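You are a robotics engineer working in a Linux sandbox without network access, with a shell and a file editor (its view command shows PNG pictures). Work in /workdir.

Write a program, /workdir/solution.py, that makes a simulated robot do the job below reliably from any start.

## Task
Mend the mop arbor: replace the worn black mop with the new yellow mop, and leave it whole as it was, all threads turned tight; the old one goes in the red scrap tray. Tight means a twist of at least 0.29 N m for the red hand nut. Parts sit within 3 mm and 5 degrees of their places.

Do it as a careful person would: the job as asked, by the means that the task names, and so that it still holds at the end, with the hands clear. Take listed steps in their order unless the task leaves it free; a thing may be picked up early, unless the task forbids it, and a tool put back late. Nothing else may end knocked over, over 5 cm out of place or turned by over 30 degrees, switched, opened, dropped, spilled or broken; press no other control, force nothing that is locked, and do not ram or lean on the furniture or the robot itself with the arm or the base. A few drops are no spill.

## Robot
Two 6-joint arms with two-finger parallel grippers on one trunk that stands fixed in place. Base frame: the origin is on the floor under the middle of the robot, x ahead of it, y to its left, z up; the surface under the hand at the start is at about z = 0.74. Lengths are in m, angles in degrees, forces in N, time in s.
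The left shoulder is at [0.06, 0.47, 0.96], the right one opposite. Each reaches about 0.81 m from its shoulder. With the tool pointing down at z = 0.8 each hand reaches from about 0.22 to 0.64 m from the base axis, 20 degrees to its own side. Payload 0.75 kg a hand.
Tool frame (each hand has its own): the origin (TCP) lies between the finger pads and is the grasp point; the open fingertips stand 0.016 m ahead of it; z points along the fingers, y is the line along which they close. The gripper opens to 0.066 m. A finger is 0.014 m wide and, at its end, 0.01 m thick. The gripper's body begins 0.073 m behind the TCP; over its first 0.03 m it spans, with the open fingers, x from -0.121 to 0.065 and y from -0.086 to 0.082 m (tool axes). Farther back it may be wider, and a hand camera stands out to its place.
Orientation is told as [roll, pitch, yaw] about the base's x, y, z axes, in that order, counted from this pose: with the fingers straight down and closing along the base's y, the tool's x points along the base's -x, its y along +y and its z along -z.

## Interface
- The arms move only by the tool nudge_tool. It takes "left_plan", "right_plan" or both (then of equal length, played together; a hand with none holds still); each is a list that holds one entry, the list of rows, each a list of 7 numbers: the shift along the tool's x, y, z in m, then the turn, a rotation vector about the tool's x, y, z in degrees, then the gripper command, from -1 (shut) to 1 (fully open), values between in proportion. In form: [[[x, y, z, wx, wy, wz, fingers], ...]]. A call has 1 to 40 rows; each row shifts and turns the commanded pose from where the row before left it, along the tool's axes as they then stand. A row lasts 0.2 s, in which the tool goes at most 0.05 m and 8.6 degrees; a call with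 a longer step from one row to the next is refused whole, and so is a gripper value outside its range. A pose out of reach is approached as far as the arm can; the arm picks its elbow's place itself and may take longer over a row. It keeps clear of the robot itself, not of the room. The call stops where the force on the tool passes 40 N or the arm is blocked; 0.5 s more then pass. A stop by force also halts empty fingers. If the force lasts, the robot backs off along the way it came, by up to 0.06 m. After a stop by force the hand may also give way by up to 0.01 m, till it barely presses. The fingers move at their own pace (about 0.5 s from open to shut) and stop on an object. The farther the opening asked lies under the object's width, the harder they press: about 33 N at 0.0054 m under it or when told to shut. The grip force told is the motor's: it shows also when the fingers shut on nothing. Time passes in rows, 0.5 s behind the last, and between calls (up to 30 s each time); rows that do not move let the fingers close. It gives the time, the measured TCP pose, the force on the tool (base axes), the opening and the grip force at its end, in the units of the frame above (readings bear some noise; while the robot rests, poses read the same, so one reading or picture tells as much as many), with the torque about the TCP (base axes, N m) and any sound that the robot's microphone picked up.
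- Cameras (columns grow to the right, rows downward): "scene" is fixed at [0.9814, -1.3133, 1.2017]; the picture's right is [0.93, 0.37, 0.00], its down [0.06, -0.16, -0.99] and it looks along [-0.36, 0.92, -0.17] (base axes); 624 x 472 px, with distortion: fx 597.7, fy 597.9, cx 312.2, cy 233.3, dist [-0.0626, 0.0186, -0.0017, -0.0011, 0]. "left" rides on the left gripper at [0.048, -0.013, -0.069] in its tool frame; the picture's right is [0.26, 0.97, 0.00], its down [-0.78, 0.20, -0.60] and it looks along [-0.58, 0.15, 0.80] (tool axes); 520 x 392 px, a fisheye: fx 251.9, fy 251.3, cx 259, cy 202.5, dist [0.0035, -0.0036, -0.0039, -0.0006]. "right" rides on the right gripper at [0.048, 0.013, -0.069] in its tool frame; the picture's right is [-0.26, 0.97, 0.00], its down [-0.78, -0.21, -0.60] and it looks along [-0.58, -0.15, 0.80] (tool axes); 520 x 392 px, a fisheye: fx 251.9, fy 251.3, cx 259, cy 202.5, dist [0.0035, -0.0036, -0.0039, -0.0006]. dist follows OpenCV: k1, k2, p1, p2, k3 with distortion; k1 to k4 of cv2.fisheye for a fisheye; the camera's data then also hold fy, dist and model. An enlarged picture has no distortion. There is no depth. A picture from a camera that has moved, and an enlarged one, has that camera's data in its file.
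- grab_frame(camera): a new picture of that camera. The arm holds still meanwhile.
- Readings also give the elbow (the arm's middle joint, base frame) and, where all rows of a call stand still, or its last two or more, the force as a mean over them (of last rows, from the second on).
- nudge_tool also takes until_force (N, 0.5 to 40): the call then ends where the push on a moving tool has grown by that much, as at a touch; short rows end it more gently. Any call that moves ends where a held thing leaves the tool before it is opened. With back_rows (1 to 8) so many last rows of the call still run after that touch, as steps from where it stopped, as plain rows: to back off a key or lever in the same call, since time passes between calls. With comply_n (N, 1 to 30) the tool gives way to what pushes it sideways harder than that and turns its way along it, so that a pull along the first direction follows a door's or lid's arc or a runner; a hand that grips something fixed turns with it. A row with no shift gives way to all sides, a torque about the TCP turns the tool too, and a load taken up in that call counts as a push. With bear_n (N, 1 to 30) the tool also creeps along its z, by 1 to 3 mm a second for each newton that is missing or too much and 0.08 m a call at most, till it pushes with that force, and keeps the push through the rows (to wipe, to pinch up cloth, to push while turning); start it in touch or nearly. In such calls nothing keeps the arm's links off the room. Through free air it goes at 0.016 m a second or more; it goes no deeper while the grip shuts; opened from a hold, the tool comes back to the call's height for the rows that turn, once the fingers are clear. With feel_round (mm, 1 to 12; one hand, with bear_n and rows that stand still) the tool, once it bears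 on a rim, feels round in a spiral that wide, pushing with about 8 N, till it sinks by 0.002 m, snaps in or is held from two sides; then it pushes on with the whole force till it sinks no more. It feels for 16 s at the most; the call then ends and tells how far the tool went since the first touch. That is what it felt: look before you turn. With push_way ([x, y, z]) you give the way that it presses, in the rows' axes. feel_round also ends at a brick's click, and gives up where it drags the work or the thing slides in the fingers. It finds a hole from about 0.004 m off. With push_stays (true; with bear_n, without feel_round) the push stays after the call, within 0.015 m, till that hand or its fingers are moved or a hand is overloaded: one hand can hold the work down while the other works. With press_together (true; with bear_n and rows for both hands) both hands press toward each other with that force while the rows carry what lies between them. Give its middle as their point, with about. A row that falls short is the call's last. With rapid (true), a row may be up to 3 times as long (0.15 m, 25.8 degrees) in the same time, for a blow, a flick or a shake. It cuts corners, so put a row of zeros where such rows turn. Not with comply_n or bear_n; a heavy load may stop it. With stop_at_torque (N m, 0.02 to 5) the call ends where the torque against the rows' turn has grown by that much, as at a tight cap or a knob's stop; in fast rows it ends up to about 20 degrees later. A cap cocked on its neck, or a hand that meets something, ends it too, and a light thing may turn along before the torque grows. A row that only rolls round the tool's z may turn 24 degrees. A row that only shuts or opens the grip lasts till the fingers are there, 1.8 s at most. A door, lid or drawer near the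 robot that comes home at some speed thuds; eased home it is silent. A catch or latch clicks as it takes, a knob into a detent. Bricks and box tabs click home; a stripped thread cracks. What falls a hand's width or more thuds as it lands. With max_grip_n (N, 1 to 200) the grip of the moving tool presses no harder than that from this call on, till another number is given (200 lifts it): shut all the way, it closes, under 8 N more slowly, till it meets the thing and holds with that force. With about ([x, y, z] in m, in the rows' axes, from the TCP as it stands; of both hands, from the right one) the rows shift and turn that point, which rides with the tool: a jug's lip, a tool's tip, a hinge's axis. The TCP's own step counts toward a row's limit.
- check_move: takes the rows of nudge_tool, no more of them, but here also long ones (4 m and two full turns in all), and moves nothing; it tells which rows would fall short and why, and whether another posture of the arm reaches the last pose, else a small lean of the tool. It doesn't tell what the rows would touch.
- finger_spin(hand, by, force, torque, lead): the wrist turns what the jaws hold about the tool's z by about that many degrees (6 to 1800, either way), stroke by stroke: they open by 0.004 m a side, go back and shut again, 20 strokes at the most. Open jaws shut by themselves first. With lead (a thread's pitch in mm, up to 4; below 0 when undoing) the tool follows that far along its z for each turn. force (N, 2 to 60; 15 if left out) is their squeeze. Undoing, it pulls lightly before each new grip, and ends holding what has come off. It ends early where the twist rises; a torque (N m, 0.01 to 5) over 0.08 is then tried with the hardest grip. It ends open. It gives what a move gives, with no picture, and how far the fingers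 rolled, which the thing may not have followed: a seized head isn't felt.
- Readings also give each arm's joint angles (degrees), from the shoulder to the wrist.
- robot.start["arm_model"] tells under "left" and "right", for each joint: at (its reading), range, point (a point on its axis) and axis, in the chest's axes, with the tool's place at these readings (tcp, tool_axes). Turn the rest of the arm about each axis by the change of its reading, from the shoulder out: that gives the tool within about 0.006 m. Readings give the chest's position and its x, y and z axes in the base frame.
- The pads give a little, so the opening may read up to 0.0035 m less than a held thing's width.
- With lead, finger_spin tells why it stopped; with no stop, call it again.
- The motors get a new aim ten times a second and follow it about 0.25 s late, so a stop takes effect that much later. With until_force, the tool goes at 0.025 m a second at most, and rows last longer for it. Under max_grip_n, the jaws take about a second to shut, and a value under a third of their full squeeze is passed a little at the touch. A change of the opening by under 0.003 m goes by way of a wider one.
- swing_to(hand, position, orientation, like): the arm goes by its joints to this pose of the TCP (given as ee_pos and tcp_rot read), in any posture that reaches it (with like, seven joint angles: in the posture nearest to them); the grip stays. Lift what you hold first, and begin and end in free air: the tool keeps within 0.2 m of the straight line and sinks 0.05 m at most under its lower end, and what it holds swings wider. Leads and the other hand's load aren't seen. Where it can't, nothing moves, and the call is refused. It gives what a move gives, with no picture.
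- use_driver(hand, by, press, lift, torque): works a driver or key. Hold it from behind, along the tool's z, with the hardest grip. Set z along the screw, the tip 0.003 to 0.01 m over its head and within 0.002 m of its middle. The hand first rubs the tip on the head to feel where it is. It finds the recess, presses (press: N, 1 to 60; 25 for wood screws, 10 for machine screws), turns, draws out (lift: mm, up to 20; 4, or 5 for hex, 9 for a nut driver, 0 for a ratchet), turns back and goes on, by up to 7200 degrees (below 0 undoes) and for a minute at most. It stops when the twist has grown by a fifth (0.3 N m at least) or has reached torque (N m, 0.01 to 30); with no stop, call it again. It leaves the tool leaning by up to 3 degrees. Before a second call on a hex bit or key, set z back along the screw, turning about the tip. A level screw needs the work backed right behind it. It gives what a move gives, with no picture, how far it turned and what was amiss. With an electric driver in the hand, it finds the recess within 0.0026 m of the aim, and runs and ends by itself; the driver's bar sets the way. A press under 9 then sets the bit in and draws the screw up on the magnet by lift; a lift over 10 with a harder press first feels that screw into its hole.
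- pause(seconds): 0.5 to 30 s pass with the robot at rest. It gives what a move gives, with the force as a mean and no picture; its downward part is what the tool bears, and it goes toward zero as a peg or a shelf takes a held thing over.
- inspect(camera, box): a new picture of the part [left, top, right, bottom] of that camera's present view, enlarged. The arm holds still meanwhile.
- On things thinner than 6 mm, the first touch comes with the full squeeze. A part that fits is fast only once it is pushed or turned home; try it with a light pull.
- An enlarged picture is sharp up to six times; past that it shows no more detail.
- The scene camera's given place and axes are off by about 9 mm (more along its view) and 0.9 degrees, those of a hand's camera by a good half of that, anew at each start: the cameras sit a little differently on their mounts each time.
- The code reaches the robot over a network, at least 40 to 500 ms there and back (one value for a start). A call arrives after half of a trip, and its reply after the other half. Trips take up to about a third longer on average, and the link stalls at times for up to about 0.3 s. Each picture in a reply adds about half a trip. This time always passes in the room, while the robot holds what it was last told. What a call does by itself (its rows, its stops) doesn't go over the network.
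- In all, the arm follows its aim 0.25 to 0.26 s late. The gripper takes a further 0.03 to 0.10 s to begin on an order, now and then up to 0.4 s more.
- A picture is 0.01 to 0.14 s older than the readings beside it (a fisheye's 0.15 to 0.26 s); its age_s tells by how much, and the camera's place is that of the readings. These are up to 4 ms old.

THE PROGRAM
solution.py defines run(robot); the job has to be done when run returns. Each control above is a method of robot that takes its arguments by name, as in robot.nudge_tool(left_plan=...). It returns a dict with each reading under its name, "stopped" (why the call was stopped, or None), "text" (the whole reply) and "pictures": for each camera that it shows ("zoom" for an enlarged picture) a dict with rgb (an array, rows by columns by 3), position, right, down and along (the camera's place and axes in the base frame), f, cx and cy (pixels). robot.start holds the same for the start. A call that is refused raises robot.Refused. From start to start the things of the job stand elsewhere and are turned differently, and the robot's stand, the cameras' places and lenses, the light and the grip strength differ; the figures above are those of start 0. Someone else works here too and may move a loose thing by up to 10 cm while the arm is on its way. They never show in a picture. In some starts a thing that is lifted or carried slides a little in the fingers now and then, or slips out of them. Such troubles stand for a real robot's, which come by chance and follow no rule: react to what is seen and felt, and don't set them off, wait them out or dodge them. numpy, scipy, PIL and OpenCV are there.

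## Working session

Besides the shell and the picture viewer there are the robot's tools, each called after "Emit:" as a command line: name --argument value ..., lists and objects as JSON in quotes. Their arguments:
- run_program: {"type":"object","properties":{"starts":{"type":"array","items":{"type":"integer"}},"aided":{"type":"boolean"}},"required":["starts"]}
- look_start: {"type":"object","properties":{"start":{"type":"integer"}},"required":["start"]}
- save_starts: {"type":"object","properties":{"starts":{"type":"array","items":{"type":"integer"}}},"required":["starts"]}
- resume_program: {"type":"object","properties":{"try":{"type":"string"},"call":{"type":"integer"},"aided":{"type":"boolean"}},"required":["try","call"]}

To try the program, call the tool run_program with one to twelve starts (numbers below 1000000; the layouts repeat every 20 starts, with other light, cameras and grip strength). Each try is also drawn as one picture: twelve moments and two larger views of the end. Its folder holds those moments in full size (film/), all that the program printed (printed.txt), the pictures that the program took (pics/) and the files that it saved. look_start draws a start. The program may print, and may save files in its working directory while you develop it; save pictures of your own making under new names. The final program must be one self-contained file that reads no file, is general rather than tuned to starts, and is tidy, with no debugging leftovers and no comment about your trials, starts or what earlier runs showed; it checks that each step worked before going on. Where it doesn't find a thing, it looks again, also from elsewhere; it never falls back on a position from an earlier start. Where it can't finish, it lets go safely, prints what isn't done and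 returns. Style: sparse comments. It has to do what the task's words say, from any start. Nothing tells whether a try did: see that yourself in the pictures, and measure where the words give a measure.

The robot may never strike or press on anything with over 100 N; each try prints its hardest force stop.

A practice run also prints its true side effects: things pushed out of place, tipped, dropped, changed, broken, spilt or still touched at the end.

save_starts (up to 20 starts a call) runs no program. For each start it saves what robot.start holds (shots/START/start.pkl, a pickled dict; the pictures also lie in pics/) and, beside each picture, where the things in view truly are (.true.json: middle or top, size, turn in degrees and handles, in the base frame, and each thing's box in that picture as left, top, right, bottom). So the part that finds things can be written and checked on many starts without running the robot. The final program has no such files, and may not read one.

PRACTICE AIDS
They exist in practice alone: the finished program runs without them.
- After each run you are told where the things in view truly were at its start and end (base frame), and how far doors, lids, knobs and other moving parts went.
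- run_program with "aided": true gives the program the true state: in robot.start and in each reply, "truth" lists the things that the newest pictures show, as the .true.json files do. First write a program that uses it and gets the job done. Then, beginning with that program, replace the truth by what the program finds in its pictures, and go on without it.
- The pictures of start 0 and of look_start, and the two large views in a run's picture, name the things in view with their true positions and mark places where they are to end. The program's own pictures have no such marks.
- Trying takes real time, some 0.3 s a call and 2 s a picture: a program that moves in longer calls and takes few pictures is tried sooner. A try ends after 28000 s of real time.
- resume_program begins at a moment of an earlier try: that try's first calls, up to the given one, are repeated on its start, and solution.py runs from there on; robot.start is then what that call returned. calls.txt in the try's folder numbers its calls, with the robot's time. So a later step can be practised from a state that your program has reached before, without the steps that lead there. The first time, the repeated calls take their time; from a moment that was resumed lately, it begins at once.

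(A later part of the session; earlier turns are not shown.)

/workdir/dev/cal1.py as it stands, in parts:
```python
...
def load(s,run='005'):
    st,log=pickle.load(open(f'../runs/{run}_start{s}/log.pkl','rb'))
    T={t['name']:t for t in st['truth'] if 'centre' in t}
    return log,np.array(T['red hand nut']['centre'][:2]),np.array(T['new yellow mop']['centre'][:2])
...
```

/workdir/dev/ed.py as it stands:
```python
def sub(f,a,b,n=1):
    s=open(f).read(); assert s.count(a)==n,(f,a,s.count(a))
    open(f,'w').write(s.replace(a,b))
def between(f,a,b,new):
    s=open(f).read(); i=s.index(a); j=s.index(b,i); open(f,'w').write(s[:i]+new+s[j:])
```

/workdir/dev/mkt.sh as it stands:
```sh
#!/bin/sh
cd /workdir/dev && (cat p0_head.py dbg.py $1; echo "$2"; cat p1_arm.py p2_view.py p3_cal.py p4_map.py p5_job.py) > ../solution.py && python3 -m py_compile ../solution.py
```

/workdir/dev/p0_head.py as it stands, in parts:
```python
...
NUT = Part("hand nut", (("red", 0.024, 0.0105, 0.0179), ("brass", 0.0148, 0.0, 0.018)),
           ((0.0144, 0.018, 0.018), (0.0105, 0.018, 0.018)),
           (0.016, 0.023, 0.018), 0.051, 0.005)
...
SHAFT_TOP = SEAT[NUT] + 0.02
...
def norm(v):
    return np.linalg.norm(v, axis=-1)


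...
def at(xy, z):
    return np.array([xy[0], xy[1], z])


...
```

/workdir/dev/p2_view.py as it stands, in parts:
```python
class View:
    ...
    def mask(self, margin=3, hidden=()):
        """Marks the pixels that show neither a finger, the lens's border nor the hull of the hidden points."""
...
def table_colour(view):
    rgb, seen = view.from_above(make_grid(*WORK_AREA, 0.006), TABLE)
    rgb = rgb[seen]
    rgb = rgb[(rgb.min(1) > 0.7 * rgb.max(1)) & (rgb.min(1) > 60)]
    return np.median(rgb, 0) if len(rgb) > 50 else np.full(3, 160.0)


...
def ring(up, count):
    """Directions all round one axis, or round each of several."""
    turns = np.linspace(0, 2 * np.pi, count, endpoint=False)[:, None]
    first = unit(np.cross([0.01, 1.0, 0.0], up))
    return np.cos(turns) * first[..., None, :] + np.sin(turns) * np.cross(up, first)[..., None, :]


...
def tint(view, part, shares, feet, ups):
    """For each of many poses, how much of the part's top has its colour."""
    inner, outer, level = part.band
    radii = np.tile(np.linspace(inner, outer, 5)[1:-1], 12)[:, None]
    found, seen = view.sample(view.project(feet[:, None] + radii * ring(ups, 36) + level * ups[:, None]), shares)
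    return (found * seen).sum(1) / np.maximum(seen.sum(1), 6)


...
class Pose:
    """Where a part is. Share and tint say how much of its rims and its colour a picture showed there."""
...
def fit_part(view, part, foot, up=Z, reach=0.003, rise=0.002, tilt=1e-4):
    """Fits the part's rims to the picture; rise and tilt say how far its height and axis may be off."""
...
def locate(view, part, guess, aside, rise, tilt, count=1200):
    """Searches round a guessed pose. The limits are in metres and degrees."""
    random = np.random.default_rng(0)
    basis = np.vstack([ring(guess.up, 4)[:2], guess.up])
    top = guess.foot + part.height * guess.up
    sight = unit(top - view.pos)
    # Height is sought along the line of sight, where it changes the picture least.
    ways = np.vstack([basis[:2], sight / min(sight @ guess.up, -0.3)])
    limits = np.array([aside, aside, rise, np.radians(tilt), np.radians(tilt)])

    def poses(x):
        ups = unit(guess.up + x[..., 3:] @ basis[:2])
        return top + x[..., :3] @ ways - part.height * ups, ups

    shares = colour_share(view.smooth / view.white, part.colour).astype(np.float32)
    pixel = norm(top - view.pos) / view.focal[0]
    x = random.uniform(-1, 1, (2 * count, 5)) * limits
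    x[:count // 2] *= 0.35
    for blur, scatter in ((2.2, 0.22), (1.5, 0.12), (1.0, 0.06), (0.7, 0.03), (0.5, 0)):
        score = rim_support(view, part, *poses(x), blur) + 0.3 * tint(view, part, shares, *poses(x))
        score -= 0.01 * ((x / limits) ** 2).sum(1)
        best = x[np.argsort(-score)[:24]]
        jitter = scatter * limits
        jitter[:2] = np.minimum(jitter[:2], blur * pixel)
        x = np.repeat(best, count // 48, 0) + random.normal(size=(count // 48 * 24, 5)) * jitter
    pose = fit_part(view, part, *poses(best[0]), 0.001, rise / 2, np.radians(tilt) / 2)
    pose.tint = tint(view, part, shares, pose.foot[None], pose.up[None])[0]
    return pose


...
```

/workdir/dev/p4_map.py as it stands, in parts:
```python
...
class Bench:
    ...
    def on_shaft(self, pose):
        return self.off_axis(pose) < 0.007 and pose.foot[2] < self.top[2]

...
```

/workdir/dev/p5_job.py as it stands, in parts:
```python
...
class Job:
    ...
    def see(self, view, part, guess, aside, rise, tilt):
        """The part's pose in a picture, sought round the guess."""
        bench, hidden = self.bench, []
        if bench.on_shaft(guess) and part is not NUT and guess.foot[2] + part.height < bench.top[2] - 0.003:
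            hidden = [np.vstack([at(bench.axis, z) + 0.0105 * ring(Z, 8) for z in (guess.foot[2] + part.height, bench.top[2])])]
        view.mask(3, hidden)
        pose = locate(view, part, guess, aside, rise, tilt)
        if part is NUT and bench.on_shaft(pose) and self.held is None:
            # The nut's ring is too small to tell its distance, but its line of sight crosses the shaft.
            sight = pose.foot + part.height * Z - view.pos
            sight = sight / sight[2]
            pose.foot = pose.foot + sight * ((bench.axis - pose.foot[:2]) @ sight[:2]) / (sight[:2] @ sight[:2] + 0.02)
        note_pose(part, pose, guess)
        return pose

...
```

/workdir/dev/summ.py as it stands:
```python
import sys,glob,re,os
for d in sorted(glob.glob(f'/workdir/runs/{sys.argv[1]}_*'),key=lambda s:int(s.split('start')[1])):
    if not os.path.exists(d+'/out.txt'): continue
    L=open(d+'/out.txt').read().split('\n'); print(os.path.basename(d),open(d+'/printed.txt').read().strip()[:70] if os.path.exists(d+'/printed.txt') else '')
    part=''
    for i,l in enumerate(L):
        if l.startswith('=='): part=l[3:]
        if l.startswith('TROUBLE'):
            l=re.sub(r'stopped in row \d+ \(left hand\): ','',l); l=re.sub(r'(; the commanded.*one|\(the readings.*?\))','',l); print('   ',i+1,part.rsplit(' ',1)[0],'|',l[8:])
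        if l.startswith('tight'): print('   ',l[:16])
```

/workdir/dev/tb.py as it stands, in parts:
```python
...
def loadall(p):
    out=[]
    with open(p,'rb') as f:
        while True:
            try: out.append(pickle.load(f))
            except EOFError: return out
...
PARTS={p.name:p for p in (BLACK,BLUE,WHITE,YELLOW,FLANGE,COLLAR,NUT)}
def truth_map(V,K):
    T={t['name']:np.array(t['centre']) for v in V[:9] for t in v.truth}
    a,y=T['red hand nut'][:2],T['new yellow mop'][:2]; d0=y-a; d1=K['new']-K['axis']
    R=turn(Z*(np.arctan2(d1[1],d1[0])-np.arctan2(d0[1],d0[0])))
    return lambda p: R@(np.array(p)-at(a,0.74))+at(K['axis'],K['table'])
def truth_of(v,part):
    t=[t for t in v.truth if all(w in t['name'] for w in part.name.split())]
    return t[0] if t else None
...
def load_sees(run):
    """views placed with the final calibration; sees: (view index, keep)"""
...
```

```bash
cd /workdir; python3 dev/summ.py 025; cat > dev/leaf.py <<'EOF'
from tb import *
import glob
for run in sorted(sum([glob.glob(f'/workdir/runs/{a}_*') for a in sys.argv[1:]],[])):
    D=[d for d in loadall(run+'/views.pkl') if 'keep' not in d]; last={}; out=[]
    for i,d in enumerate(D):
        for t in d['truth']:
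            if t['name'] in('leaflet','red scrap tray'):
                c=np.array(t['centre'])
                if t['name'] not in last or norm(c-last[t['name']])>0.0012: out.append((i,t['name'][:4],c.round(3).tolist())); last[t['name']]=c
    print(run.split('/')[-1],out)
EOF
cd dev; python3 leaf.py 024 025
```

```text
025_start7 The yellow mop is on, the nut is tight and the black mop is in the scr
    160 blue mop 0 | the held thing left the tool 543.1 [0.3515 0.6099 0.8485]
    tight 0.61 0.16 
025_start17 The yellow mop is on, the nut is tight and the black mop is in the scr
    tight 0.68 0.18 
025_start18 The yellow mop is on, the nut is tight and the black mop is in the scr
    215 clamp flange 0 | the clamp flange needs a straighter grip 651.5 [0.2535 0.8156 0.7928]
    272 collar 1 | the collar needs a straighter grip 787.8 [0.3527 0.1697 0.9517]
    tight 0.67 0.21 
025_start19 The yellow mop is on, the nut is tight and the black mop is in the scr
    tight 0.70 0.17 
024_start12 [(0, 'leaf', [0.636, 0.448, 0.873]), (0, 'red ', [0.587, 0.084, 0.755])]
024_start15 [(0, 'leaf', [0.667, 0.447, 0.873]), (0, 'red ', [0.587, 0.084, 0.755])]
024_start16 [(0, 'leaf', [0.668, 0.446, 0.873]), (0, 'red ', [0.587, 0.084, 0.755])]
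024_start17 [(0, 'leaf', [0.657, 0.455, 0.873]), (0, 'red ', [0.587, 0.084, 0.755])]
024_start6 [(0, 'leaf', [0.667, 0.447, 0.873]), (0, 'red ', [0.587, 0.084, 0.755])]
024_start9 [(0, 'leaf', [0.667, 0.447, 0.873]), (0, 'red ', [0.587, 0.084, 0.755])]
025_start17 [(0, 'leaf', [0.657, 0.455, 0.873]), (0, 'red ', [0.587, 0.084, 0.755])]
025_start18 [(0, 'leaf', [0.667, 0.497, 0.873]), (0, 'red ', [0.587, 0.134, 0.755])]
025_start19 [(0, 'leaf', [0.664, 0.454, 0.873]), (0, 'red ', [0.587, 0.084, 0.755])]
025_start7 [(0, 'leaf', [0.667, 0.447, 0.873]), (0, 'red ', [0.587, 0.084, 0.755])]
```

```bash
cd /workdir; awk '/== clamp flange 0/{n++} n==2' runs/025_start18/out.txt | cut -c1-200 | grep -v "share 0.[0-3]" | head -100
```

```text
== clamp flange 0 600.3
  grip axes -50 0 0.0214
  see 62 clamp flange [0.197  0.8162 0.7335] tilt 1.2 share 0.86 tint 1.00 moved [-1.   2.2 -6.8] err [-2.7  0.9 -6.8] true tilt 0
  see 63 clamp flange [0.1988 0.8156 0.7352] tilt 2.2 share 0.86 tint 1.00 moved [ 1.8 -0.6  1.7] err [-0.8  0.4 -5.1] true tilt 0
  grip axes -59 -28 -0.0039
  see 64 clamp flange [0.1992 0.816  0.7387] tilt 1.0 share 0.87 tint 1.00 moved [0.4 0.4 3.6] err [-0.5  0.7 -1.6] true tilt 0
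down [-1.4 -1.1 -1.9] t 638.6 pos [0.208  0.8182 0.7606] z [-26.7  -3.7] F [-2.  -5.4  5.1] gap 0.0659 q6 -34 
  see 65 clamp flange [0.1996 0.8157 0.7389] tilt 0.9 share 0.86 tint 1.00 moved [ 0.4 -0.3  0.2] err [-0.1  0.4 -1.4] true tilt 0
down [ 0.6 -1.3 -1.4] t 643.1 pos [0.2063 0.8182 0.7604] z [-26.5  -3.8] F [-0.2 -1.9  4.5] gap 0.0659 q6 -34 
gripped t 645.9 pos [0.2064 0.8184 0.7606] z [-26.3  -3.9] F [ 0.8 -2.   3.3] gap 0.0429 q6 -34 
  see 66 clamp flange [0.2458 0.815  0.7706] tilt 1.9 share 0.84 tint 1.00 moved [-0.6  0.3 -0.5] err [-0.8  0.7 -1.7] true tilt 0
  held [-3.5  0.4 23.3] -25.96
TROUBLE the clamp flange needs a straighter grip 651.5 [0.2535 0.8156 0.7928]
  set down (0.3, 30, 0) -25.96
  see 67 clamp flange [0.2965 0.3725 0.7895] tilt 2.3 share 0.83 tint 1.00 moved [-2.  -0.7 -0.7] err [ 0.   0.2 -0.8] true tilt 3
  held [-2.  -0.1 24.8] -28.1402
placed [-0.4  0.4 -0.7] t 669.6 pos [0.3094 0.3738 0.7624] z [-27.   -3.7] F [-5.9  2.1  2. ] gap 0.0421 q6 13 
== clamp flange 1 676.5
  grip axes 10 0 0.0262
  see 68 clamp flange [0.2984 0.3725 0.7392] tilt 0.4 share 0.81 tint 1.00 moved [-1.1  0.1 -0.4] err [ 0.2 -0.7 -1.1] true tilt 0
  grip axes 10 0 0.026
  see 69 clamp flange [0.2985 0.3724 0.7393] tilt 0.3 share 0.82 tint 1.00 moved [ 0.1 -0.1  0.1] err [ 0.3 -0.8 -1. ] true tilt 0
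  grip axes 10 0 0.0259
  see 70 clamp flange [0.2984 0.3727 0.7397] tilt 0.4 share 0.82 tint 1.00 moved [-0.1  0.2  0.4] err [ 0.2 -0.6 -0.6] true tilt 0
down [-1.4 -0.   0.5] t 694.9 pos [0.3017 0.3723 0.7603] z [0.2 0. ] F [-2.2 -1.2 -2.9] gap 0.066 q6 10 
gripped t 697.5 pos [0.3011 0.3722 0.7605] z [-0.1  0.1] F [-1.1  0.7 -0.2] gap 0.0433 q6 10 
  see 71 clamp flange [0.2989 0.3726 0.7661] tilt 0.1 share 0.79 tint 1.00 moved [-0.6  0.1  0.5] err [ 0.6  0.3 -0.2] true tilt 0
  held [ 3.3 -0.1 20.3] 0.2702
  see 72 clamp flange [0.3479 0.177  0.9397] tilt 0.8 share 0.88 tint 1.00 moved [-0.2 -0.1  0.3] err [ 0.9 -0.3  0.4] true tilt 1
  held [ 3.4 -0.3 20. ] 0.5248
over shaft [0.2 0.8 4.5] t 710.8 pos [0.3486 0.1748 0.9268] z [ 0.4 -0.1] F [ 0.6 -0.9  1.3] gap 0.0433 q6 0 
  see 73 clamp flange [0.3461 0.1772 0.8929] tilt 0.4 share 0.81 tint 1.00 moved [0.  0.3 0.2] err [ 1.1  0.  -0.5] true tilt 0
  held [ 3.6 -0.1 19.8] 0.6048
entered [ 0.1  1.  -9.5] 0.4 t 713.3 pos [0.3486 0.1748 0.9127] z [ 0.3 -0.2] F [ 3.8 -3.8 -1.6] gap 0.0433 q6 0 
slide 8.4 of -6.0 [-0.2  0.9] t 715.3 pos [0.3483 0.1747 0.9042] z [ 0.3 -0.1] F [ 0.6 -1.5  1. ] gap 0.0433 q6 0 
slide 13.4 of -12.0 [-0.2  0.7] t 716.6 pos [0.3483 0.1745 0.8908] z [ 0.4 -0.2] F [ 1.8 -1.3  1.6] gap 0.0433 q6 0 
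slide 12.5 of -12.0 [-0.2  0.6] t 718.0 pos [0.3484 0.1743 0.8783] z [ 0.2 -0. ] F [ 1.2 -0.4  5.9] gap 0.0433 q6 0 
== clamp flange 2 719.1
  see 74 clamp flange [0.3461 0.1767 0.8584] tilt 1.7 share 0.60 tint 1.00 moved [0.  0.5 0.1] err [ 1.1 -0.7  0.1] true tilt 0
== collar 0 721.4
  grip axes -30 0 0.0185
  see 75 collar [0.4639 0.4075 0.7387] tilt 1.5 share 0.94 tint 1.00 moved [ 0.3 -0.3 -0.4] err [-0.2  0.4 -1.6] true tilt 0
  grip axes -30 0 0.0185
  see 76 collar [0.4638 0.4077 0.7391] tilt 1.3 share 0.94 tint 1.00 moved [-0.1  0.2  0.5] err [-0.4  0.6 -1.2] true tilt 0
down [ 0.1 -0.5 -0.6] t 740.6 pos [0.4654 0.407  0.7582] z [-0.1  0.2] F [-3.8  2.  -1. ] gap 0.0658 q6 -30 
gripped t 743.1 pos [0.4658 0.4072 0.7585] z [-0.   0.3] F [-2.2  1.4 -0.6] gap 0.035 q6 -30 
  see 77 collar [0.4648 0.4064 0.7654] tilt 1.0 share 0.94 tint 1.00 moved [-0.  -0.1 -0.2] err [ 0.5  0.4 -0.9] true tilt 0
  held [ 1.7 -0.1 19.6] -0.2717
  see 78 collar [0.3484 0.1782 0.9399] tilt 1.6 share 0.94 tint 1.00 moved [0.1 0.2 0.3] err [ 1.4 -0.2 -0.4] true tilt 1
  held [ 1.8  0.1 19.3] 0.4505
over shaft [ 0.6 -0.3  6.8] t 756.7 pos [0.3477 0.1746 0.9285] z [ 0.4 -0.3] F [-0.4 -0.8  2.4] gap 0.035 q6 0 
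  see 79 collar [0.3459 0.1766 0.8943] tilt 0.8 share 0.90 tint 1.00 moved [-0.1 -0.2 -0.4] err [ 1.  -0.6 -1. ] true tilt 0
  held [ 1.8 -0.  19.8] 0.6254
entered [-0.1  0.3 -8. ] 0.8 t 759.4 pos [0.3471 0.1754 0.9141] z [ 0.3 -0.2] F [-0.8 -0.6 -2.3] gap 0.035 q6 0 
slide 6.2 of -6.0 [0.2 0.1] t 761.5 pos [0.3473 0.1753 0.9078] z [ 0.5 -0.5] F [ 0.3 -1.   3.3] gap 0.035 q6 0 
slide 13.4 of -12.0 [-0.2  0.6] t 763.1 pos [0.347  0.1757 0.8944] z [ 0.3 -0.3] F [ 0.7 -1.4  2. ] gap 0.035 q6 0 
slide 4.7 of -5.3 [-0.   0.2] t 764.2 pos [0.3471 0.1754 0.8897] z [ 0.6 -0.6] F [ 2.3 -1.4  3.1] gap 0.035 q6 0 
== collar 1 765.4
  see 80 collar [0.3442 0.181  0.8727] tilt 13.3 share 0.56 tint 0.97 moved [-1.8  4.8  2.4] err [-1.6  2.6  2.3] true tilt 0
  see 80 collar [0.3437 0.174  0.8782] tilt 28.3 share 0.68 tint 0.95 moved [-2.3 -2.3  7.9] err [-2.  -0.5  7.2] true tilt 0
  see 81 collar [0.3472 0.1737 0.8733] tilt 18.4 share 0.52 tint 0.95 moved [ 3.5 -0.3 -4.9] err [ 1.4 -1.8  2.7] true tilt 0
  see 81 collar [0.3457 0.1755 0.8719] tilt 6.7 share 0.55 tint 0.95 moved [ 1.9  1.5 -6.4] err [ 0.5 -1.   1.5] true tilt 0
  see 82 collar [0.3466 0.1749 0.8712] tilt 22.4 share 0.72 tint 0.99 moved [-0.6  1.2 -2.1] err [ 0.  -0.7  0.5] true tilt 0
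down [-0.1 -0.4  0. ] t 777.3 pos [0.3462 0.1759 0.8903] z [-0.4  0.5] F [-1.8  2.7 -0.8] gap 0.0658 q6 0 
gripped t 780.8 pos [0.3457 0.1763 0.8905] z [-0.6  0.6] F [-3.2  2.3 -0.2] gap 0.0347 q6 0 
slide 3.5 of 6.0 [-0.5  0.2] t 782.4 pos [0.3496 0.1723 0.8932] z [-15.8  16.3] F [-7.3  8.4 -1.7] gap 0.0345 q6 0 
slide 11.9 of 12.0 [-0.4 -0.1] t 783.9 pos [0.3498 0.172  0.9052] z [-16.   16.3] F [ 1.1 -0.8 -6. ] gap 0.0345 q6 0 
slide 13.2 of 12.0 [ 0.9 -0.8] t 785.5 pos [0.3509 0.1713 0.9184] z [-15.6  16.1] F [-1.2 -0.7 -6.1] gap 0.0345 q6 0 
slide 8.8 of 7.5 [ 2.5 -2.4] t 786.6 pos [0.3523 0.1699 0.9273] z [-15.1  15.5] F [ 0.5 -1.6 -4.7] gap 0.0345 q6 0 
TROUBLE the collar needs a straighter grip 787.8 [0.3527 0.1697 0.9517]
  set down (0.0, 0, 0) -23.168
  see 83 collar [0.3915 0.3722 0.7887] tilt 8.1 share 0.86 tint 1.00 moved [-0.6  0.5 -1.5] err [ 0.  -0.2 -0.6] true tilt 7
  held [-1.9  0.3 21. ] -14.8778
placed [ 0.8  0.4 -0.2] t 801.0 pos [0.3941 0.3712 0.7608] z [-13.9   4.4] F [-2.5 -0.3  4. ] gap 0.0339 q6 0 
== collar 2 806.2
  grip axes 0 0 0.0454
  see 84 collar [0.3913 0.3723 0.7389] tilt 0.6 share 0.93 tint 1.00 moved [ 0.4 -0.2 -1.2] err [ 1.1  0.1 -1.4] true tilt 0
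  grip axes 0 0 0.0454
  see 85 collar [0.391  0.3721 0.7386] tilt 0.2 share 0.92 tint 1.00 moved [-0.3 -0.2 -0.3] err [ 0.8 -0.1 -1.7] true tilt 0
  grip axes 0 0 0.045
  see 86 collar [0.3904 0.372  0.7397] tilt 1.3 share 0.94 tint 1.00 moved [-0.6 -0.1  1.1] err [ 0.3 -0.1 -0.6] true tilt 0
down [ 0.4 -0.4  1.2] t 824.2 pos [0.3922 0.3719 0.757 ] z [-0.3 -0.1] F [-2.8  0.8 -0.9] gap 0.066 q6 0 
gripped t 827.5 pos [0.3924 0.3727 0.7572] z [-0.3  0.2] F [-1.   1.7  1. ] gap 0.0344 q6 0 
  see 87 collar [0.3901 0.3729 0.7648] tilt 0.5 share 0.91 tint 1.00 moved [ 0.3 -0.2  0.1] err [-0.1 -0.3 -0.5] true tilt 0
  held [ 1.3 -0.1 17.5] 0.2581
  see 88 collar [0.3465 0.1751 0.9291] tilt 0.3 share 0.91 tint 0.99 moved [0.3 0.3 0.1] err [ 0.5 -0.2 -0.2] true tilt 1
  held [ 1.3  0.3 17.4] 0.416
over shaft [0.1 0.3 3. ] t 844.0 pos [0.3468 0.1754 0.9227] z [-0.   0.2] F [ 4.8 -5.2 -4. ] gap 0.0344 q6 0 
  see 89 collar [0.3462 0.1752 0.8961] tilt 0.6 share 0.94 tint 0.99 moved [-0.  -0.2 -0.3] err [ 1.2 -0.1 -0.2] true tilt 1
  held [ 1.1  0.2 17.6] 0.8288
entered [ 0.1 -1.  -6.2] 0.6 t 846.5 pos [0.3468 0.1743 0.9138] z [ 0.2 -0.2] F [ 0.   1.3 -1.8] gap 0.0344 q6 0 
slide 4.5 of -6.0 [ 0.6 -1.2] t 848.5 pos [0.3471 0.1743 0.9092] z [ 0.6 -0.6] F [ 3.8 -3.1  1. ] gap 0.0344 q6 0 
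slide 12.0 of -12.0 [-0.2 -0.4] t 850.1 pos [0.3463 0.1751 0.8972] z [ 0.7 -0.7] F [-0.3 -0.5  2.8] gap 0.0344 q6 0 
slide 9.7 of -10.3 [ 0.4 -1. ] t 851.4 pos [0.347  0.1745 0.8875] z [ 0.6 -0.6] F [0.8 0.9 6. ] gap 0.0344 q6 0 
== collar 3 852.6
  see 90 collar [0.346  0.1757 0.8711] tilt 2.2 share 0.79 tint 0.88 moved [-0.  -0.5  0.7] err [-0.2  0.3  0.7] true tilt 0
== hand nut 0 854.9
  grip axes 0 0 0.0278
  see 91 hand nut [0.4885 0.3169 0.7369] tilt 1.4 share 0.97 tint 1.00 moved [ 0.1  0.2 -0.3] err [ 1.3  0.6 -3.5] true tilt 0
  grip axes 0 0 0.0279
```

```bash
cd /workdir/dev; cat sees.py; OMP_NUM_THREADS=1 python3 sees.py 025_start18 80 81 82 90
```

```text
from tb import *
run=sys.argv[1]; arm,V,S,K=load_sees(run); ims=[]
for n in map(int,sys.argv[2:]):
    for i,k in S:
        if i==n: ims.append(draw(V[i],PARTS[k['part']],Pose(*k['pose']))); cv2.putText(ims[-1],str(n),(3,34),0,0.5,(255,0,255),1); break
sheet(ims,min(5,len(ims)))
```

View /tmp/m.png

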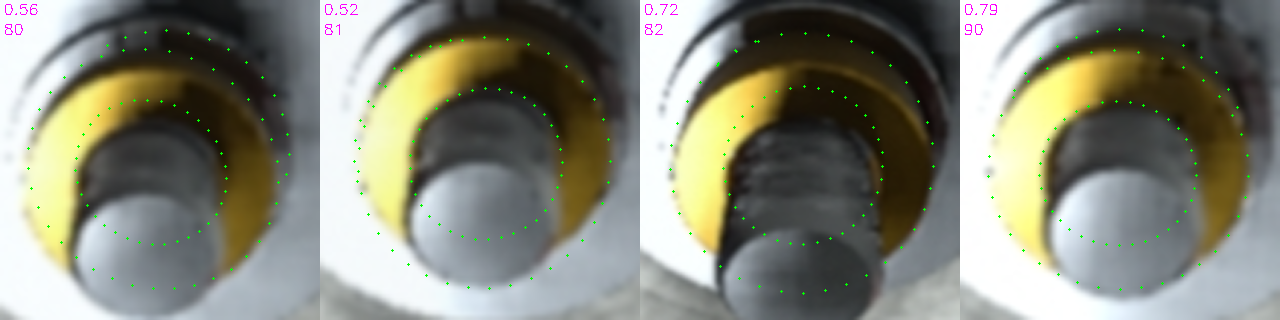

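```bash
cd /workdir/dev; cat > t18.py <<'EOF'
from tb import *
import glob
for run in sorted(sum([glob.glob(f'/workdir/runs/{a}_*') for a in sys.argv[2:]],[])):
    run=run.split('/')[-1]; arm,V,S,K=load_sees(run)
    M=truth_map([V[i] for i in range(9)],K); top=K['table']+SHAFT_TOP; done=set()
    for n,k in S:
        part=PARTS[k['part']]; g=Pose(*k['guess'])
        if part.name not in sys.argv[1].split(',') or n in done: continue
        v=V[n]; t=truth_of(v,part)
        if t is None or v.gap<0.06: continue
        c=M(t['centre']); foot=c-part.height/2*Z
        if norm(foot[:2]-K['axis'])>0.005 or foot[2]>top-0.008 or norm(v.pos-foot)>0.2: continue
        done.add(n); v.white=table_colour(V[0])
        hidden=[] if part is NUT else [np.vstack([at(K['axis'],z)+0.0105*ring(Z,8) for z in (foot[2]+part.height,top)])]
        v.mask(3,hidden); g=Pose(at(K['axis'],foot[2]),Z); s=''
        for a in ((0.01,0.006,6),(0.01,0.006,2),(0.02,0.015,2),(0.004,0.004,2)):
            p=locate(v,part,g,*a); s+=' | %s t%.0f s%.2f'%(((p.foot-foot)*1000).round(1),p.tilt,p.share)
        print(run,n,part.name[:6],s,flush=True)
EOF
OMP_NUM_THREADS=1 python3 t18.py collar 024 025
```

```text
024_start12 18 collar  | [-0.2  0.2  1.9] t1 s0.81 | [-0.2  0.2  2.1] t1 s0.79 | [-0.2  0.2  2.1] t1 s0.80 | [-0.2  0.2  1.9] t1 s0.85
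024_start12 19 collar  | [-0.3  0.2  0.1] t2 s0.94 | [-0.2  0.2  0.1] t2 s0.94 | [-0.3  0.2  0.1] t2 s0.94 | [-0.2  0.2  0.1] t2 s0.94
024_start12 81 collar  | [ 0.5 -0.7  1.4] t1 s0.76 | [ 0.6 -0.6  1.4] t0 s0.74 | [ 0.6 -0.6  1.4] t0 s0.77 | [ 0.6 -0.6  1.4] t0 s0.77
024_start15 25 collar  | [-0.1 -0.1  0.5] t6 s0.72 | [-0.3  0.   0.8] t0 s0.77 | [-0.3  0.1  0.8] t0 s0.72 | [-0.3  0.   0.6] t0 s0.77
024_start15 26 collar  | [-0.3  0.1 -0.3] t2 s0.88 | [-0.3  0.1 -0.2] t2 s0.89 | [-0.3  0.1 -0.2] t2 s0.89 | [-0.3  0.1 -0.2] t2 s0.88
024_start15 28 collar  | [0.2 0.  0. ] t6 s0.89 | [0.  0.2 1.1] t0 s0.73 | [-0.   0.2  1.3] t1 s0.73 | [0.  0.2 1. ] t0 s0.74
024_start15 30 collar  | [ 0.4 -0.8 -2.2] t1 s0.31 | [0.4 0.3 4.7] t0 s0.37 | [-17.   -1.5  10.2] t0 s0.28 | [ 0.  -0.1  1.8] t0 s0.35
024_start15 32 collar  | [-0.  -0.   1.1] t5 s0.72 | [-0.1  0.   1. ] t1 s0.76 | [-0.2  0.   1. ] t1 s0.75 | [-0.2  0.   1. ] t1 s0.75
024_start15 33 collar  | [-0.2 -0.1 -0.2] t2 s0.94 | [-0.2 -0.1 -0.2] t2 s0.96 | [-0.2 -0.1 -0.2] t2 s0.96 | [-0.2 -0.1 -0.3] t2 s0.96
024_start15 104 collar  | [ 0.4 -0.  -0.2] t1 s0.76 | [ 0.3 -0.  -0.3] t1 s0.77 | [ 0.3  0.1 -0.1] t1 s0.76 | [ 0.3  0.  -0.3] t1 s0.76
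024_start16 17 collar  | [0.1 0.5 1.9] t1 s0.77 | [0.  0.5 1.9] t1 s0.78 | [0.  0.5 1.8] t0 s0.78 | [0.1 0.5 1.9] t1 s0.79
024_start16 18 collar  | [0.  0.5 0.2] t3 s0.91 | [0.1 0.5 0.3] t2 s0.91 | [0.  0.5 0.3] t2 s0.91 | [0.1 0.5 0.3] t2 s0.91
024_start16 73 collar  | [0.6 1.4 1.3] t3 s0.76 | [0.7 1.1 1.1] t1 s0.73 | [0.8 1.  1.1] t1 s0.75 | [0.7 1.1 1.1] t1 s0.74
024_start17 17 collar  | [ 0.1 -0.3  0.9] t1 s0.77 | [0.  0.1 1.3] t1 s0.82 | [-0.  -0.1  1. ] t1 s0.80 | [-1.5  3.9 -0.7] t1 s0.45
024_start17 18 collar  | [-1.1  2.8 -3.9] t9 s0.44 | [-1.1  2.8 -4. ] t8 s0.49 | [-1.9  2.5 -2.8] t9 s0.50 | [-2.5  2.8  1.4] t2 s0.49
024_start6 17 collar  | [ 0.  -1.1 -0.2] t2 s0.68 | [-0.  -0.7  0. ] t0 s0.68 | [-0.  -0.7 -0.1] t1 s0.70 | [ 0.  -0.8 -0.3] t0 s0.70
024_start6 18 collar  | [-0.3 -0.3  0. ] t3 s0.94 | [-0.3 -0.4  0. ] t3 s0.93 | [-0.2 -0.4 -0. ] t2 s0.93 | [-0.3 -0.4  0. ] t2 s0.94
024_start6 71 collar  | [ 1.4 -1.   1.4] t3 s0.79 | [ 1.3 -1.2  1.4] t1 s0.73 | [ 1.3 -1.2  1.5] t1 s0.73 | [ 1.4 -1.3  1.4] t1 s0.71
024_start9 17 collar  | [ 0.3 -0.7  1.4] t4 s0.71 | [ 0.2 -0.2  1.3] t1 s0.71 | [ 0.2 -0.1  1.3] t1 s0.71 | [ 0.2 -0.2  1.2] t1 s0.69
024_start9 18 collar  | [ 0.2 -0.1 -0.4] t2 s0.78 | [ 0.3 -0.1 -0.5] t2 s0.80 | [ 0.3 -0.1 -0.5] t2 s0.80 | [ 0.3 -0.1 -0.4] t2 s0.80
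024_start9 71 collar  | [-0.4  4.2  0.3] t18 s0.65 | [ 0.9 -0.3  0.1] t0 s0.70 | [ 1.  -0.3  0.1] t0 s0.70 | [ 0.9 -0.2  0.1] t1 s0.70
024_start9 72 collar  | [ 1.1 -0.8  0. ] t2 s0.67 | [ 1.1 -0.6 -0.1] t1 s0.71 | [ 1.  -0.5 -0. ] t0 s0.71 | [ 1.  -0.6  0.2] t1 s0.70
024_start9 73 collar  | [ 1.  -0.9 -0.2] t2 s0.88 | [ 1.  -1.  -0.2] t2 s0.88 | [ 1.  -0.9 -0.2] t2 s0.88 | [ 1.  -1.  -0.2] t2 s0.86
024_start9 76 collar  | [ 0.2 -0.8  0.6] t3 s0.71 | [ 0.2 -0.6  0.3] t1 s0.69 | [ 0.1 -0.6  0.4] t1 s0.72 | [ 0.1 -0.6  0.4] t1 s0.73
025_start17 17 collar  | [-0.4  0.2  1.6] t3 s0.84 | [-0.4 -0.   1.5] t1 s0.84 | [-0.4 -0.1  1.6] t1 s0.84 | [-0.4 -0.1  1.5] t1 s0.83
025_start17 18 collar  | [-0.5  0.2  0.1] t1 s0.68 | [-0.5  0.2  0.2] t1 s0.70 | [-0.6  0.2  0.2] t1 s0.68 | [-0.5  0.2  0.1] t1 s0.69
025_start17 71 collar  | [-1.4  1.8  1. ] t2 s0.85 | [-1.3  1.7  0.9] t2 s0.83 | [-1.3  1.7  1. ] t1 s0.85 | [-1.4  1.6  1.1] t1 s0.85
025_start18 17 collar  | [ 0.9 -1.1 -0.1] t1 s0.79 | [ 1.  -1.3 -0.2] t0 s0.77 | [ 0.9 -1.2  0.1] t0 s0.78 | [ 0.9 -1.3 -0.1] t0 s0.77
025_start18 18 collar  | [ 0.1  0.1 -0.4] t2 s0.85 | [ 0.1 -0.  -0.3] t2 s0.88 | [ 0.1  0.  -0.3] t2 s0.88 | [ 0.1  0.  -0.3] t2 s0.89
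025_start18 80 collar  | [-0.8  3.8  2.4] t13 s0.56 | [-2.3  2.3  3.4] t2 s0.46 | [ 0.3 -0.5  1.3] t1 s0.84 | [-1.8  1.6  0.7] t2 s0.48
025_start18 81 collar  | [-0.8  3.4  1.1] t10 s0.54 | [-2.9  2.2  4.6] t2 s0.46 | [-2.5  2.3  4.1] t1 s0.50 | [-2.   1.9  3.7] t1 s0.46
025_start18 82 collar  | [ 0.9 -0.8 -0.3] t2 s0.89 | [ 1.  -0.9 -0.3] t2 s0.90 | [ 0.9 -0.8 -0.3] t2 s0.88 | [ 0.9 -0.9 -0.3] t2 s0.89
025_start18 90 collar  | [-0.   0.5  0.7] t2 s0.79 | [-0.1  0.2  0.5] t0 s0.76 | [-0.1  0.3  0.5] t1 s0.79 | [-0.1  0.2  0.3] t0 s0.73
025_start19 17 collar  | [ 0.3 -0.   0.8] t0 s0.72 | [0.3 0.  0.9] t0 s0.77 | [0.3 0.  0.8] t0 s0.74 | [ 0.3 -0.   0.7] t0 s0.75
025_start19 18 collar  | [0.7 0.1 0.1] t2 s0.93 | [0.7 0.  0.1] t2 s0.94 | [0.7 0.  0.1] t2 s0.95 | [ 0.9 -0.2 -0. ] t2 s0.82
025_start19 72 collar  | [0.6 0.9 0.9] t2 s0.84 | [0.6 0.7 0.8] t1 s0.82 | [0.6 0.7 0.9] t0 s0.79 | [0.6 0.6 0.8] t1 s0.77
025_start7 17 collar  | [-0.5  0.   1.2] t2 s0.83 | [-0.5 -0.2  1.2] t1 s0.82 | [-0.6 -0.   1.3] t1 s0.84 | [-0.5 -0.1  1.2] t1 s0.85
025_start7 18 collar  | [-0.5 -0.1  0.2] t2 s0.95 | [-0.4 -0.1  0.2] t2 s0.95 | [-0.4 -0.1  0.2] t2 s0.94 | [-0.4 -0.1  0.2] t2 s0.95
025_start7 19 collar  | [-0.5 -0.2  0.1] t2 s0.99 | [-0.5 -0.2  0. ] t2 s0.99 | [-0.5 -0.2  0.1] t2 s0.99 | [-0.5 -0.2  0. ] t2 s0.99
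025_start7 76 collar  | [-0.4 -0.5  0.7] t2 s0.80 | [-0.3 -0.8  0.6] t1 s0.81 | [-0.4 -0.7  0.7] t1 s0.82 | [-0.4 -0.8  0.6] t1 s0.83
```

```bash
cd /workdir/dev; cat > /tmp/e.py <<'EOF'
from ed import *
sub('p2_view.py','''    pose = fit_part(view, part, *poses(best[0]), 0.001, rise / 2, np.radians(tilt) / 2)
    pose.tint = tint(view, part, shares, pose.foot[None], pose.up[None])[0]
    return pose
''','''    fits = [fit_part(view, part, *poses(start), reach, rise / 2, np.radians(tilt) / 2)
            for start, reach in ((best[0], 0.001), (np.zeros(5), 0.0015))]
    for fit in fits:
        fit.tint = tint(view, part, shares, fit.foot[None], fit.up[None])[0]
    return fits[1] if fits[1].good and fits[1].share > fits[0].share + 0.1 else fits[0]
''')
sub('p5_job.py','''        view.mask(3, hidden)
        pose = locate(view, part, guess, aside, rise, tilt)
''','''        if self.held is None and bench.on_shaft(guess) and guess.foot[2] < bench.top[2] - 0.008:
            guess, tilt = Pose(guess.foot, Z), 2
        view.mask(3, hidden)
        pose = locate(view, part, guess, aside, rise, tilt)
''')
EOF
PYTHONPATH=. python3 /tmp/e.py; OMP_NUM_THREADS=1 python3 t18.py collar 024 025 | awk '{print}' | grep -E "start17|start18|start9|start15"
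```

```text
024_start15 25 collar  | [-0.1 -0.1  0.5] t6 s0.72 | [-0.3  0.   0.8] t0 s0.77 | [-0.3  0.1  0.8] t0 s0.72 | [-0.3  0.   0.6] t0 s0.77
024_start15 26 collar  | [-0.3  0.1 -0.3] t2 s0.88 | [-0.3  0.1 -0.2] t2 s0.89 | [-0.3  0.1 -0.2] t2 s0.89 | [-0.3  0.1 -0.2] t2 s0.88
024_start15 28 collar  | [0.2 0.  0. ] t6 s0.89 | [0.  0.2 1.1] t0 s0.73 | [-0.   0.2  1.3] t1 s0.73 | [0.  0.2 1. ] t0 s0.74
024_start15 30 collar  | [ 0.4 -0.8 -2.2] t1 s0.31 | [0.4 0.3 4.7] t0 s0.37 | [-17.   -1.5  10.2] t0 s0.28 | [ 0.  -0.1  1.8] t0 s0.35
024_start15 32 collar  | [-0.  -0.   1.1] t5 s0.72 | [-0.1  0.   1. ] t1 s0.76 | [-0.2  0.   1. ] t1 s0.75 | [-0.2  0.   1. ] t1 s0.75
024_start15 33 collar  | [-0.2 -0.1 -0.2] t2 s0.94 | [-0.2 -0.1 -0.2] t2 s0.96 | [-0.2 -0.1 -0.2] t2 s0.96 | [-0.2 -0.1 -0.3] t2 s0.96
024_start15 104 collar  | [ 0.4 -0.  -0.2] t1 s0.76 | [ 0.3 -0.  -0.3] t1 s0.77 | [ 0.3  0.1 -0.1] t1 s0.76 | [ 0.3  0.  -0.3] t1 s0.76
024_start17 17 collar  | [ 0.1 -0.3  0.9] t1 s0.77 | [0.  0.1 1.3] t1 s0.82 | [-0.  -0.1  1. ] t1 s0.80 | [ 0.  -0.1  1.1] t0 s0.78
024_start17 18 collar  | [-0.1 -0.1  0.4] t2 s0.93 | [-0.1 -0.2  0.4] t2 s0.93 | [-0.  -0.2  0.4] t2 s0.93 | [-0.1 -0.2  0.4] t2 s0.93
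024_start9 17 collar  | [ 0.3 -0.7  1.4] t4 s0.71 | [ 0.2 -0.2  1.3] t1 s0.71 | [ 0.2 -0.1  1.3] t1 s0.71 | [ 0.2 -0.2  1.2] t1 s0.69
024_start9 18 collar  | [ 0.2 -0.1 -0.4] t2 s0.78 | [ 0.3 -0.1 -0.5] t2 s0.80 | [ 0.3 -0.1 -0.5] t2 s0.80 | [ 0.3 -0.1 -0.4] t2 s0.80
024_start9 71 collar  | [-0.4  4.2  0.3] t18 s0.65 | [ 0.9 -0.3  0.1] t0 s0.70 | [ 1.  -0.3  0.1] t0 s0.70 | [ 0.9 -0.2  0.1] t1 s0.70
024_start9 72 collar  | [ 1.1 -0.8  0. ] t2 s0.67 | [ 1.1 -0.6 -0.1] t1 s0.71 | [ 1.  -0.5 -0. ] t0 s0.71 | [ 1.  -0.6  0.2] t1 s0.70
024_start9 73 collar  | [ 1.  -0.9 -0.2] t2 s0.88 | [ 1.  -1.  -0.2] t2 s0.88 | [ 1.  -0.9 -0.2] t2 s0.88 | [ 1.  -1.  -0.2] t2 s0.86
024_start9 76 collar  | [ 0.2 -0.8  0.6] t3 s0.71 | [ 0.2 -0.6  0.3] t1 s0.69 | [ 0.1 -0.6  0.4] t1 s0.72 | [ 0.1 -0.6  0.4] t1 s0.73
025_start17 17 collar  | [-0.4  0.2  1.6] t3 s0.84 | [-0.4 -0.   1.5] t1 s0.84 | [-0.4 -0.1  1.6] t1 s0.84 | [-0.4 -0.1  1.5] t1 s0.83
025_start17 18 collar  | [-0.5  0.2  0.1] t1 s0.68 | [-0.5  0.2  0.2] t1 s0.70 | [-0.6  0.2  0.2] t1 s0.68 | [-0.5  0.2  0.1] t1 s0.69
025_start17 71 collar  | [-1.4  1.8  1. ] t2 s0.85 | [-1.3  1.7  0.9] t2 s0.83 | [-1.3  1.7  1. ] t1 s0.85 | [-1.4  1.6  1.1] t1 s0.85
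025_start18 17 collar  | [ 0.9 -1.1 -0.1] t1 s0.79 | [ 1.  -1.3 -0.2] t0 s0.77 | [ 0.9 -1.2  0.1] t0 s0.78 | [ 0.9 -1.3 -0.1] t0 s0.77
025_start18 18 collar  | [ 0.1  0.1 -0.4] t2 s0.85 | [ 0.1 -0.  -0.3] t2 s0.88 | [ 0.1  0.  -0.3] t2 s0.88 | [ 0.1  0.  -0.3] t2 s0.89
025_start18 80 collar  | [ 0.3 -0.3  1. ] t2 s0.85 | [ 0.3 -0.5  0.9] t1 s0.82 | [ 0.3 -0.5  1.3] t1 s0.84 | [ 0.3 -0.5  0.8] t1 s0.85
025_start18 81 collar  | [ 0.2 -0.2  2. ] t2 s0.76 | [ 0.2 -0.4  1.9] t0 s0.74 | [ 0.1 -0.4  2.1] t0 s0.77 | [ 0.2 -0.4  1.7] t0 s0.79
025_start18 82 collar  | [ 0.9 -0.8 -0.3] t2 s0.89 | [ 1.  -0.9 -0.3] t2 s0.90 | [ 0.9 -0.8 -0.3] t2 s0.88 | [ 0.9 -0.9 -0.3] t2 s0.89
025_start18 90 collar  | [-0.   0.5  0.7] t2 s0.79 | [-0.1  0.2  0.5] t0 s0.76 | [-0.1  0.3  0.5] t1 s0.79 | [-0.1  0.2  0.3] t0 s0.73
```

```bash
cd /workdir; grep -h STOP runs/02[45]*/out.txt | cut -c1-110 | sed 's/row [0-9]*/row N/' | sort | uniq -c | sort -rn | head; grep -h -B3 -A12 "^stop " runs/025_start7/out.txt | cut -c1-150; python3 - <<'EOF'
import pickle
f=open('/workdir/runs/025_start7/sends.pkl','rb')
while True:
    try: d=pickle.load(f)
    except EOFError: break
    if d['stopped']: print(d['stopped'])
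EOF
awk 'length>120' dev/p*.py | wc -l; awk 'length>120 {print FILENAME": "FNR": "length}' dev/p*.py
```

```text
      1 STOP stopped in row N (left hand): the torque grew by the amount asked; the commanded pose is n t 904.2 pos [0
      1 STOP stopped in row N (left hand): the torque grew by the amount asked; the commanded pose is n t 880.0 pos [0
      1 STOP stopped in row N (left hand): the torque grew by the amount asked; the commanded pose is n t 788.9 pos [0
      1 STOP stopped in row N (left hand): the torque grew by the amount asked; the commanded pose is n t 778.0 pos [0
      1 STOP stopped in row N (left hand): the torque grew by the amount asked; the commanded pose is n t 775.4 pos [0
      1 STOP stopped in row N (left hand): the torque grew by the amount asked; the commanded pose is n t 1076.7 pos [
      1 STOP stopped in row N (left hand): the torque grew by the amount asked; the commanded pose is n t 1038.0 pos [
      1 STOP stopped in row N (left hand): the torque grew by the amount asked; the commanded pose is  t 778.1 pos [0
      1 STOP stopped in row N (left hand): the torque grew by the amount asked; the commanded pose is  t 1006.0 pos [
      1 STOP stopped in row N (left hand): the held thing left the tool; the commanded pose is now the  t 543.1 pos [0
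turned 0.19 t 883.8 pos [0.3388 0.1248 0.9047] z [-0.1 -0.2] F [ 0.8 -3.5 -0.4] gap 0.05 q6 -148 
gripped t 891.3 pos [0.34   0.1255 0.9051] z [ 0.3 -0.2] F [ 2.  -3.2  0.8] gap 0.0509 q6 150 
STOP stopped in row 8 (left hand): the torque grew by the amount asked; the commanded pose is n t 904.2 pos [0.3393 0.1241 0.9046] z [ 0.2 -0.2] F [ 1
stop -0.48 t 904.2 pos [0.3393 0.1241 0.9046] z [ 0.2 -0.2] F [ 1.6 -1.1  2.2] gap 0.0509 q6 -126 
  see 84 hand nut [0.3393 0.1241 0.8815] tilt 0.5 share 0.72 tint 0.92 moved [-1.4  0.1 -1.2] err [-1.3 -0.2 -0.4] true tilt 0
  held [-0.1 -0.1 23.1] -0.0507
more 0.52 t 907.0 pos [0.3393 0.1242 0.9046] z [ 0.1 -0.3] F [-5.2  5.1 -0.1] gap 0.0509 q6 -126 
more 0.61 t 908.1 pos [0.3393 0.1242 0.9046] z [ 0.1 -0.4] F [-5.   3.7 -0.2] gap 0.0509 q6 -127 
tight 0.61 0.16 t 908.1 pos [0.3393 0.1242 0.9046] z [ 0.1 -0.4] F [-5.   3.7 -0.2] gap 0.0509 q6 -127 
  see 85 hand nut [0.3403 0.1234 0.8804] tilt 1.1 share 0.61 tint 1.00 moved [-0.3 -0.8 -1.5] err [-0.3 -0.7 -1.5] true tilt 0
== black mop 0 917.9
  grip axes 0 28 0.0213
  see 86 black mop [0.58   0.0805 0.7449] tilt 0.4 share 0.91 tint 0.78 moved [ 0.7 -0.7  0.3] err [-0.3  1.1  1. ] true tilt 0
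tray (np.float32(0.7731197), array([0.58 , 0.082]), np.float64(0.7853981633974483))
stopped in row 5 (left hand): the held thing left the tool; the commanded pose is now the measured one
stopped in row 8 (left hand): the torque grew by the amount asked; the commanded pose is now the measured one
13
dev/p1_arm.py: 64: 124
dev/p2_view.py: 33: 122
dev/p2_view.py: 35: 126
dev/p2_view.py: 174: 121
dev/p3_cal.py: 37: 124
dev/p3_cal.py: 63: 166
dev/p4_map.py: 157: 121
dev/p5_job.py: 60: 128
dev/p5_job.py: 98: 123
dev/p5_job.py: 105: 164
dev/p5_job.py: 132: 125
dev/p5_job.py: 356: 124
dev/p5_job.py: 366: 139
```

```bash
cd /workdir; for d in runs/02[45]*; do echo $d $(grep -h -E "^(turned|stop|more|tight) " $d/out.txt | awk '{print $1, $2, $(NF)}' | tr '\n' ';'); done
```

```text
runs/024_start12 turned 0.12 -150;turned 0.07 -148;turned 0.14 -150;turned 0.19 -149;stop -0.54 -126;more 0.43 -126;more 0.70 -127;tight 0.70 -127;
runs/024_start15 turned 0.14 -149;turned 0.16 -149;turned 0.05 -150;turned 0.11 -149;stop -0.58 -123;more 0.42 -123;more 0.67 -125;tight 0.67 -125;
runs/024_start16 turned 0.14 -149;turned 0.15 -149;turned 0.14 -150;turned 0.15 -149;stop -0.48 -124;more 0.57 -124;more 0.71 -126;tight 0.71 -126;
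runs/024_start17
runs/024_start6 turned 0.20 -149;turned 0.15 -149;turned 0.12 -149;turned 0.15 -150;stop -0.40 -123;more 0.36 -124;more 0.48 -125;more 0.51 -127;more 0.50 -129;more 0.51 -131;more 0.59 -133;more 0.66 -135;tight 0.66 -135;
runs/024_start9 turned 0.14 -149;turned 0.14 -149;turned 0.17 -149;turned 0.13 -149;stop -0.49 -127;more 0.51 -126;more 0.71 -128;tight 0.71 -128;
runs/025_start17 turned 0.18 -150;turned 0.16 -149;turned 0.18 -149;turned 0.18 -150;stop -0.50 -126;more 0.68 -126;tight 0.68 -126;
runs/025_start18 turned 0.23 -149;turned 0.22 -149;turned 0.14 -149;turned 0.20 -149;stop -0.54 -142;more 0.52 -142;more 0.67 -143;tight 0.67 -143;
runs/025_start19 turned 0.10 -149;turned 0.20 -149;turned 0.16 -150;turned 0.17 -149;stop -0.56 -125;more 0.50 -125;more 0.70 -127;tight 0.70 -127;
runs/025_start7 turned 0.16 -149;turned 0.12 -150;turned 0.16 -148;turned 0.19 -148;stop -0.48 -126;more 0.52 -126;more 0.61 -127;tight 0.61 -127;
```

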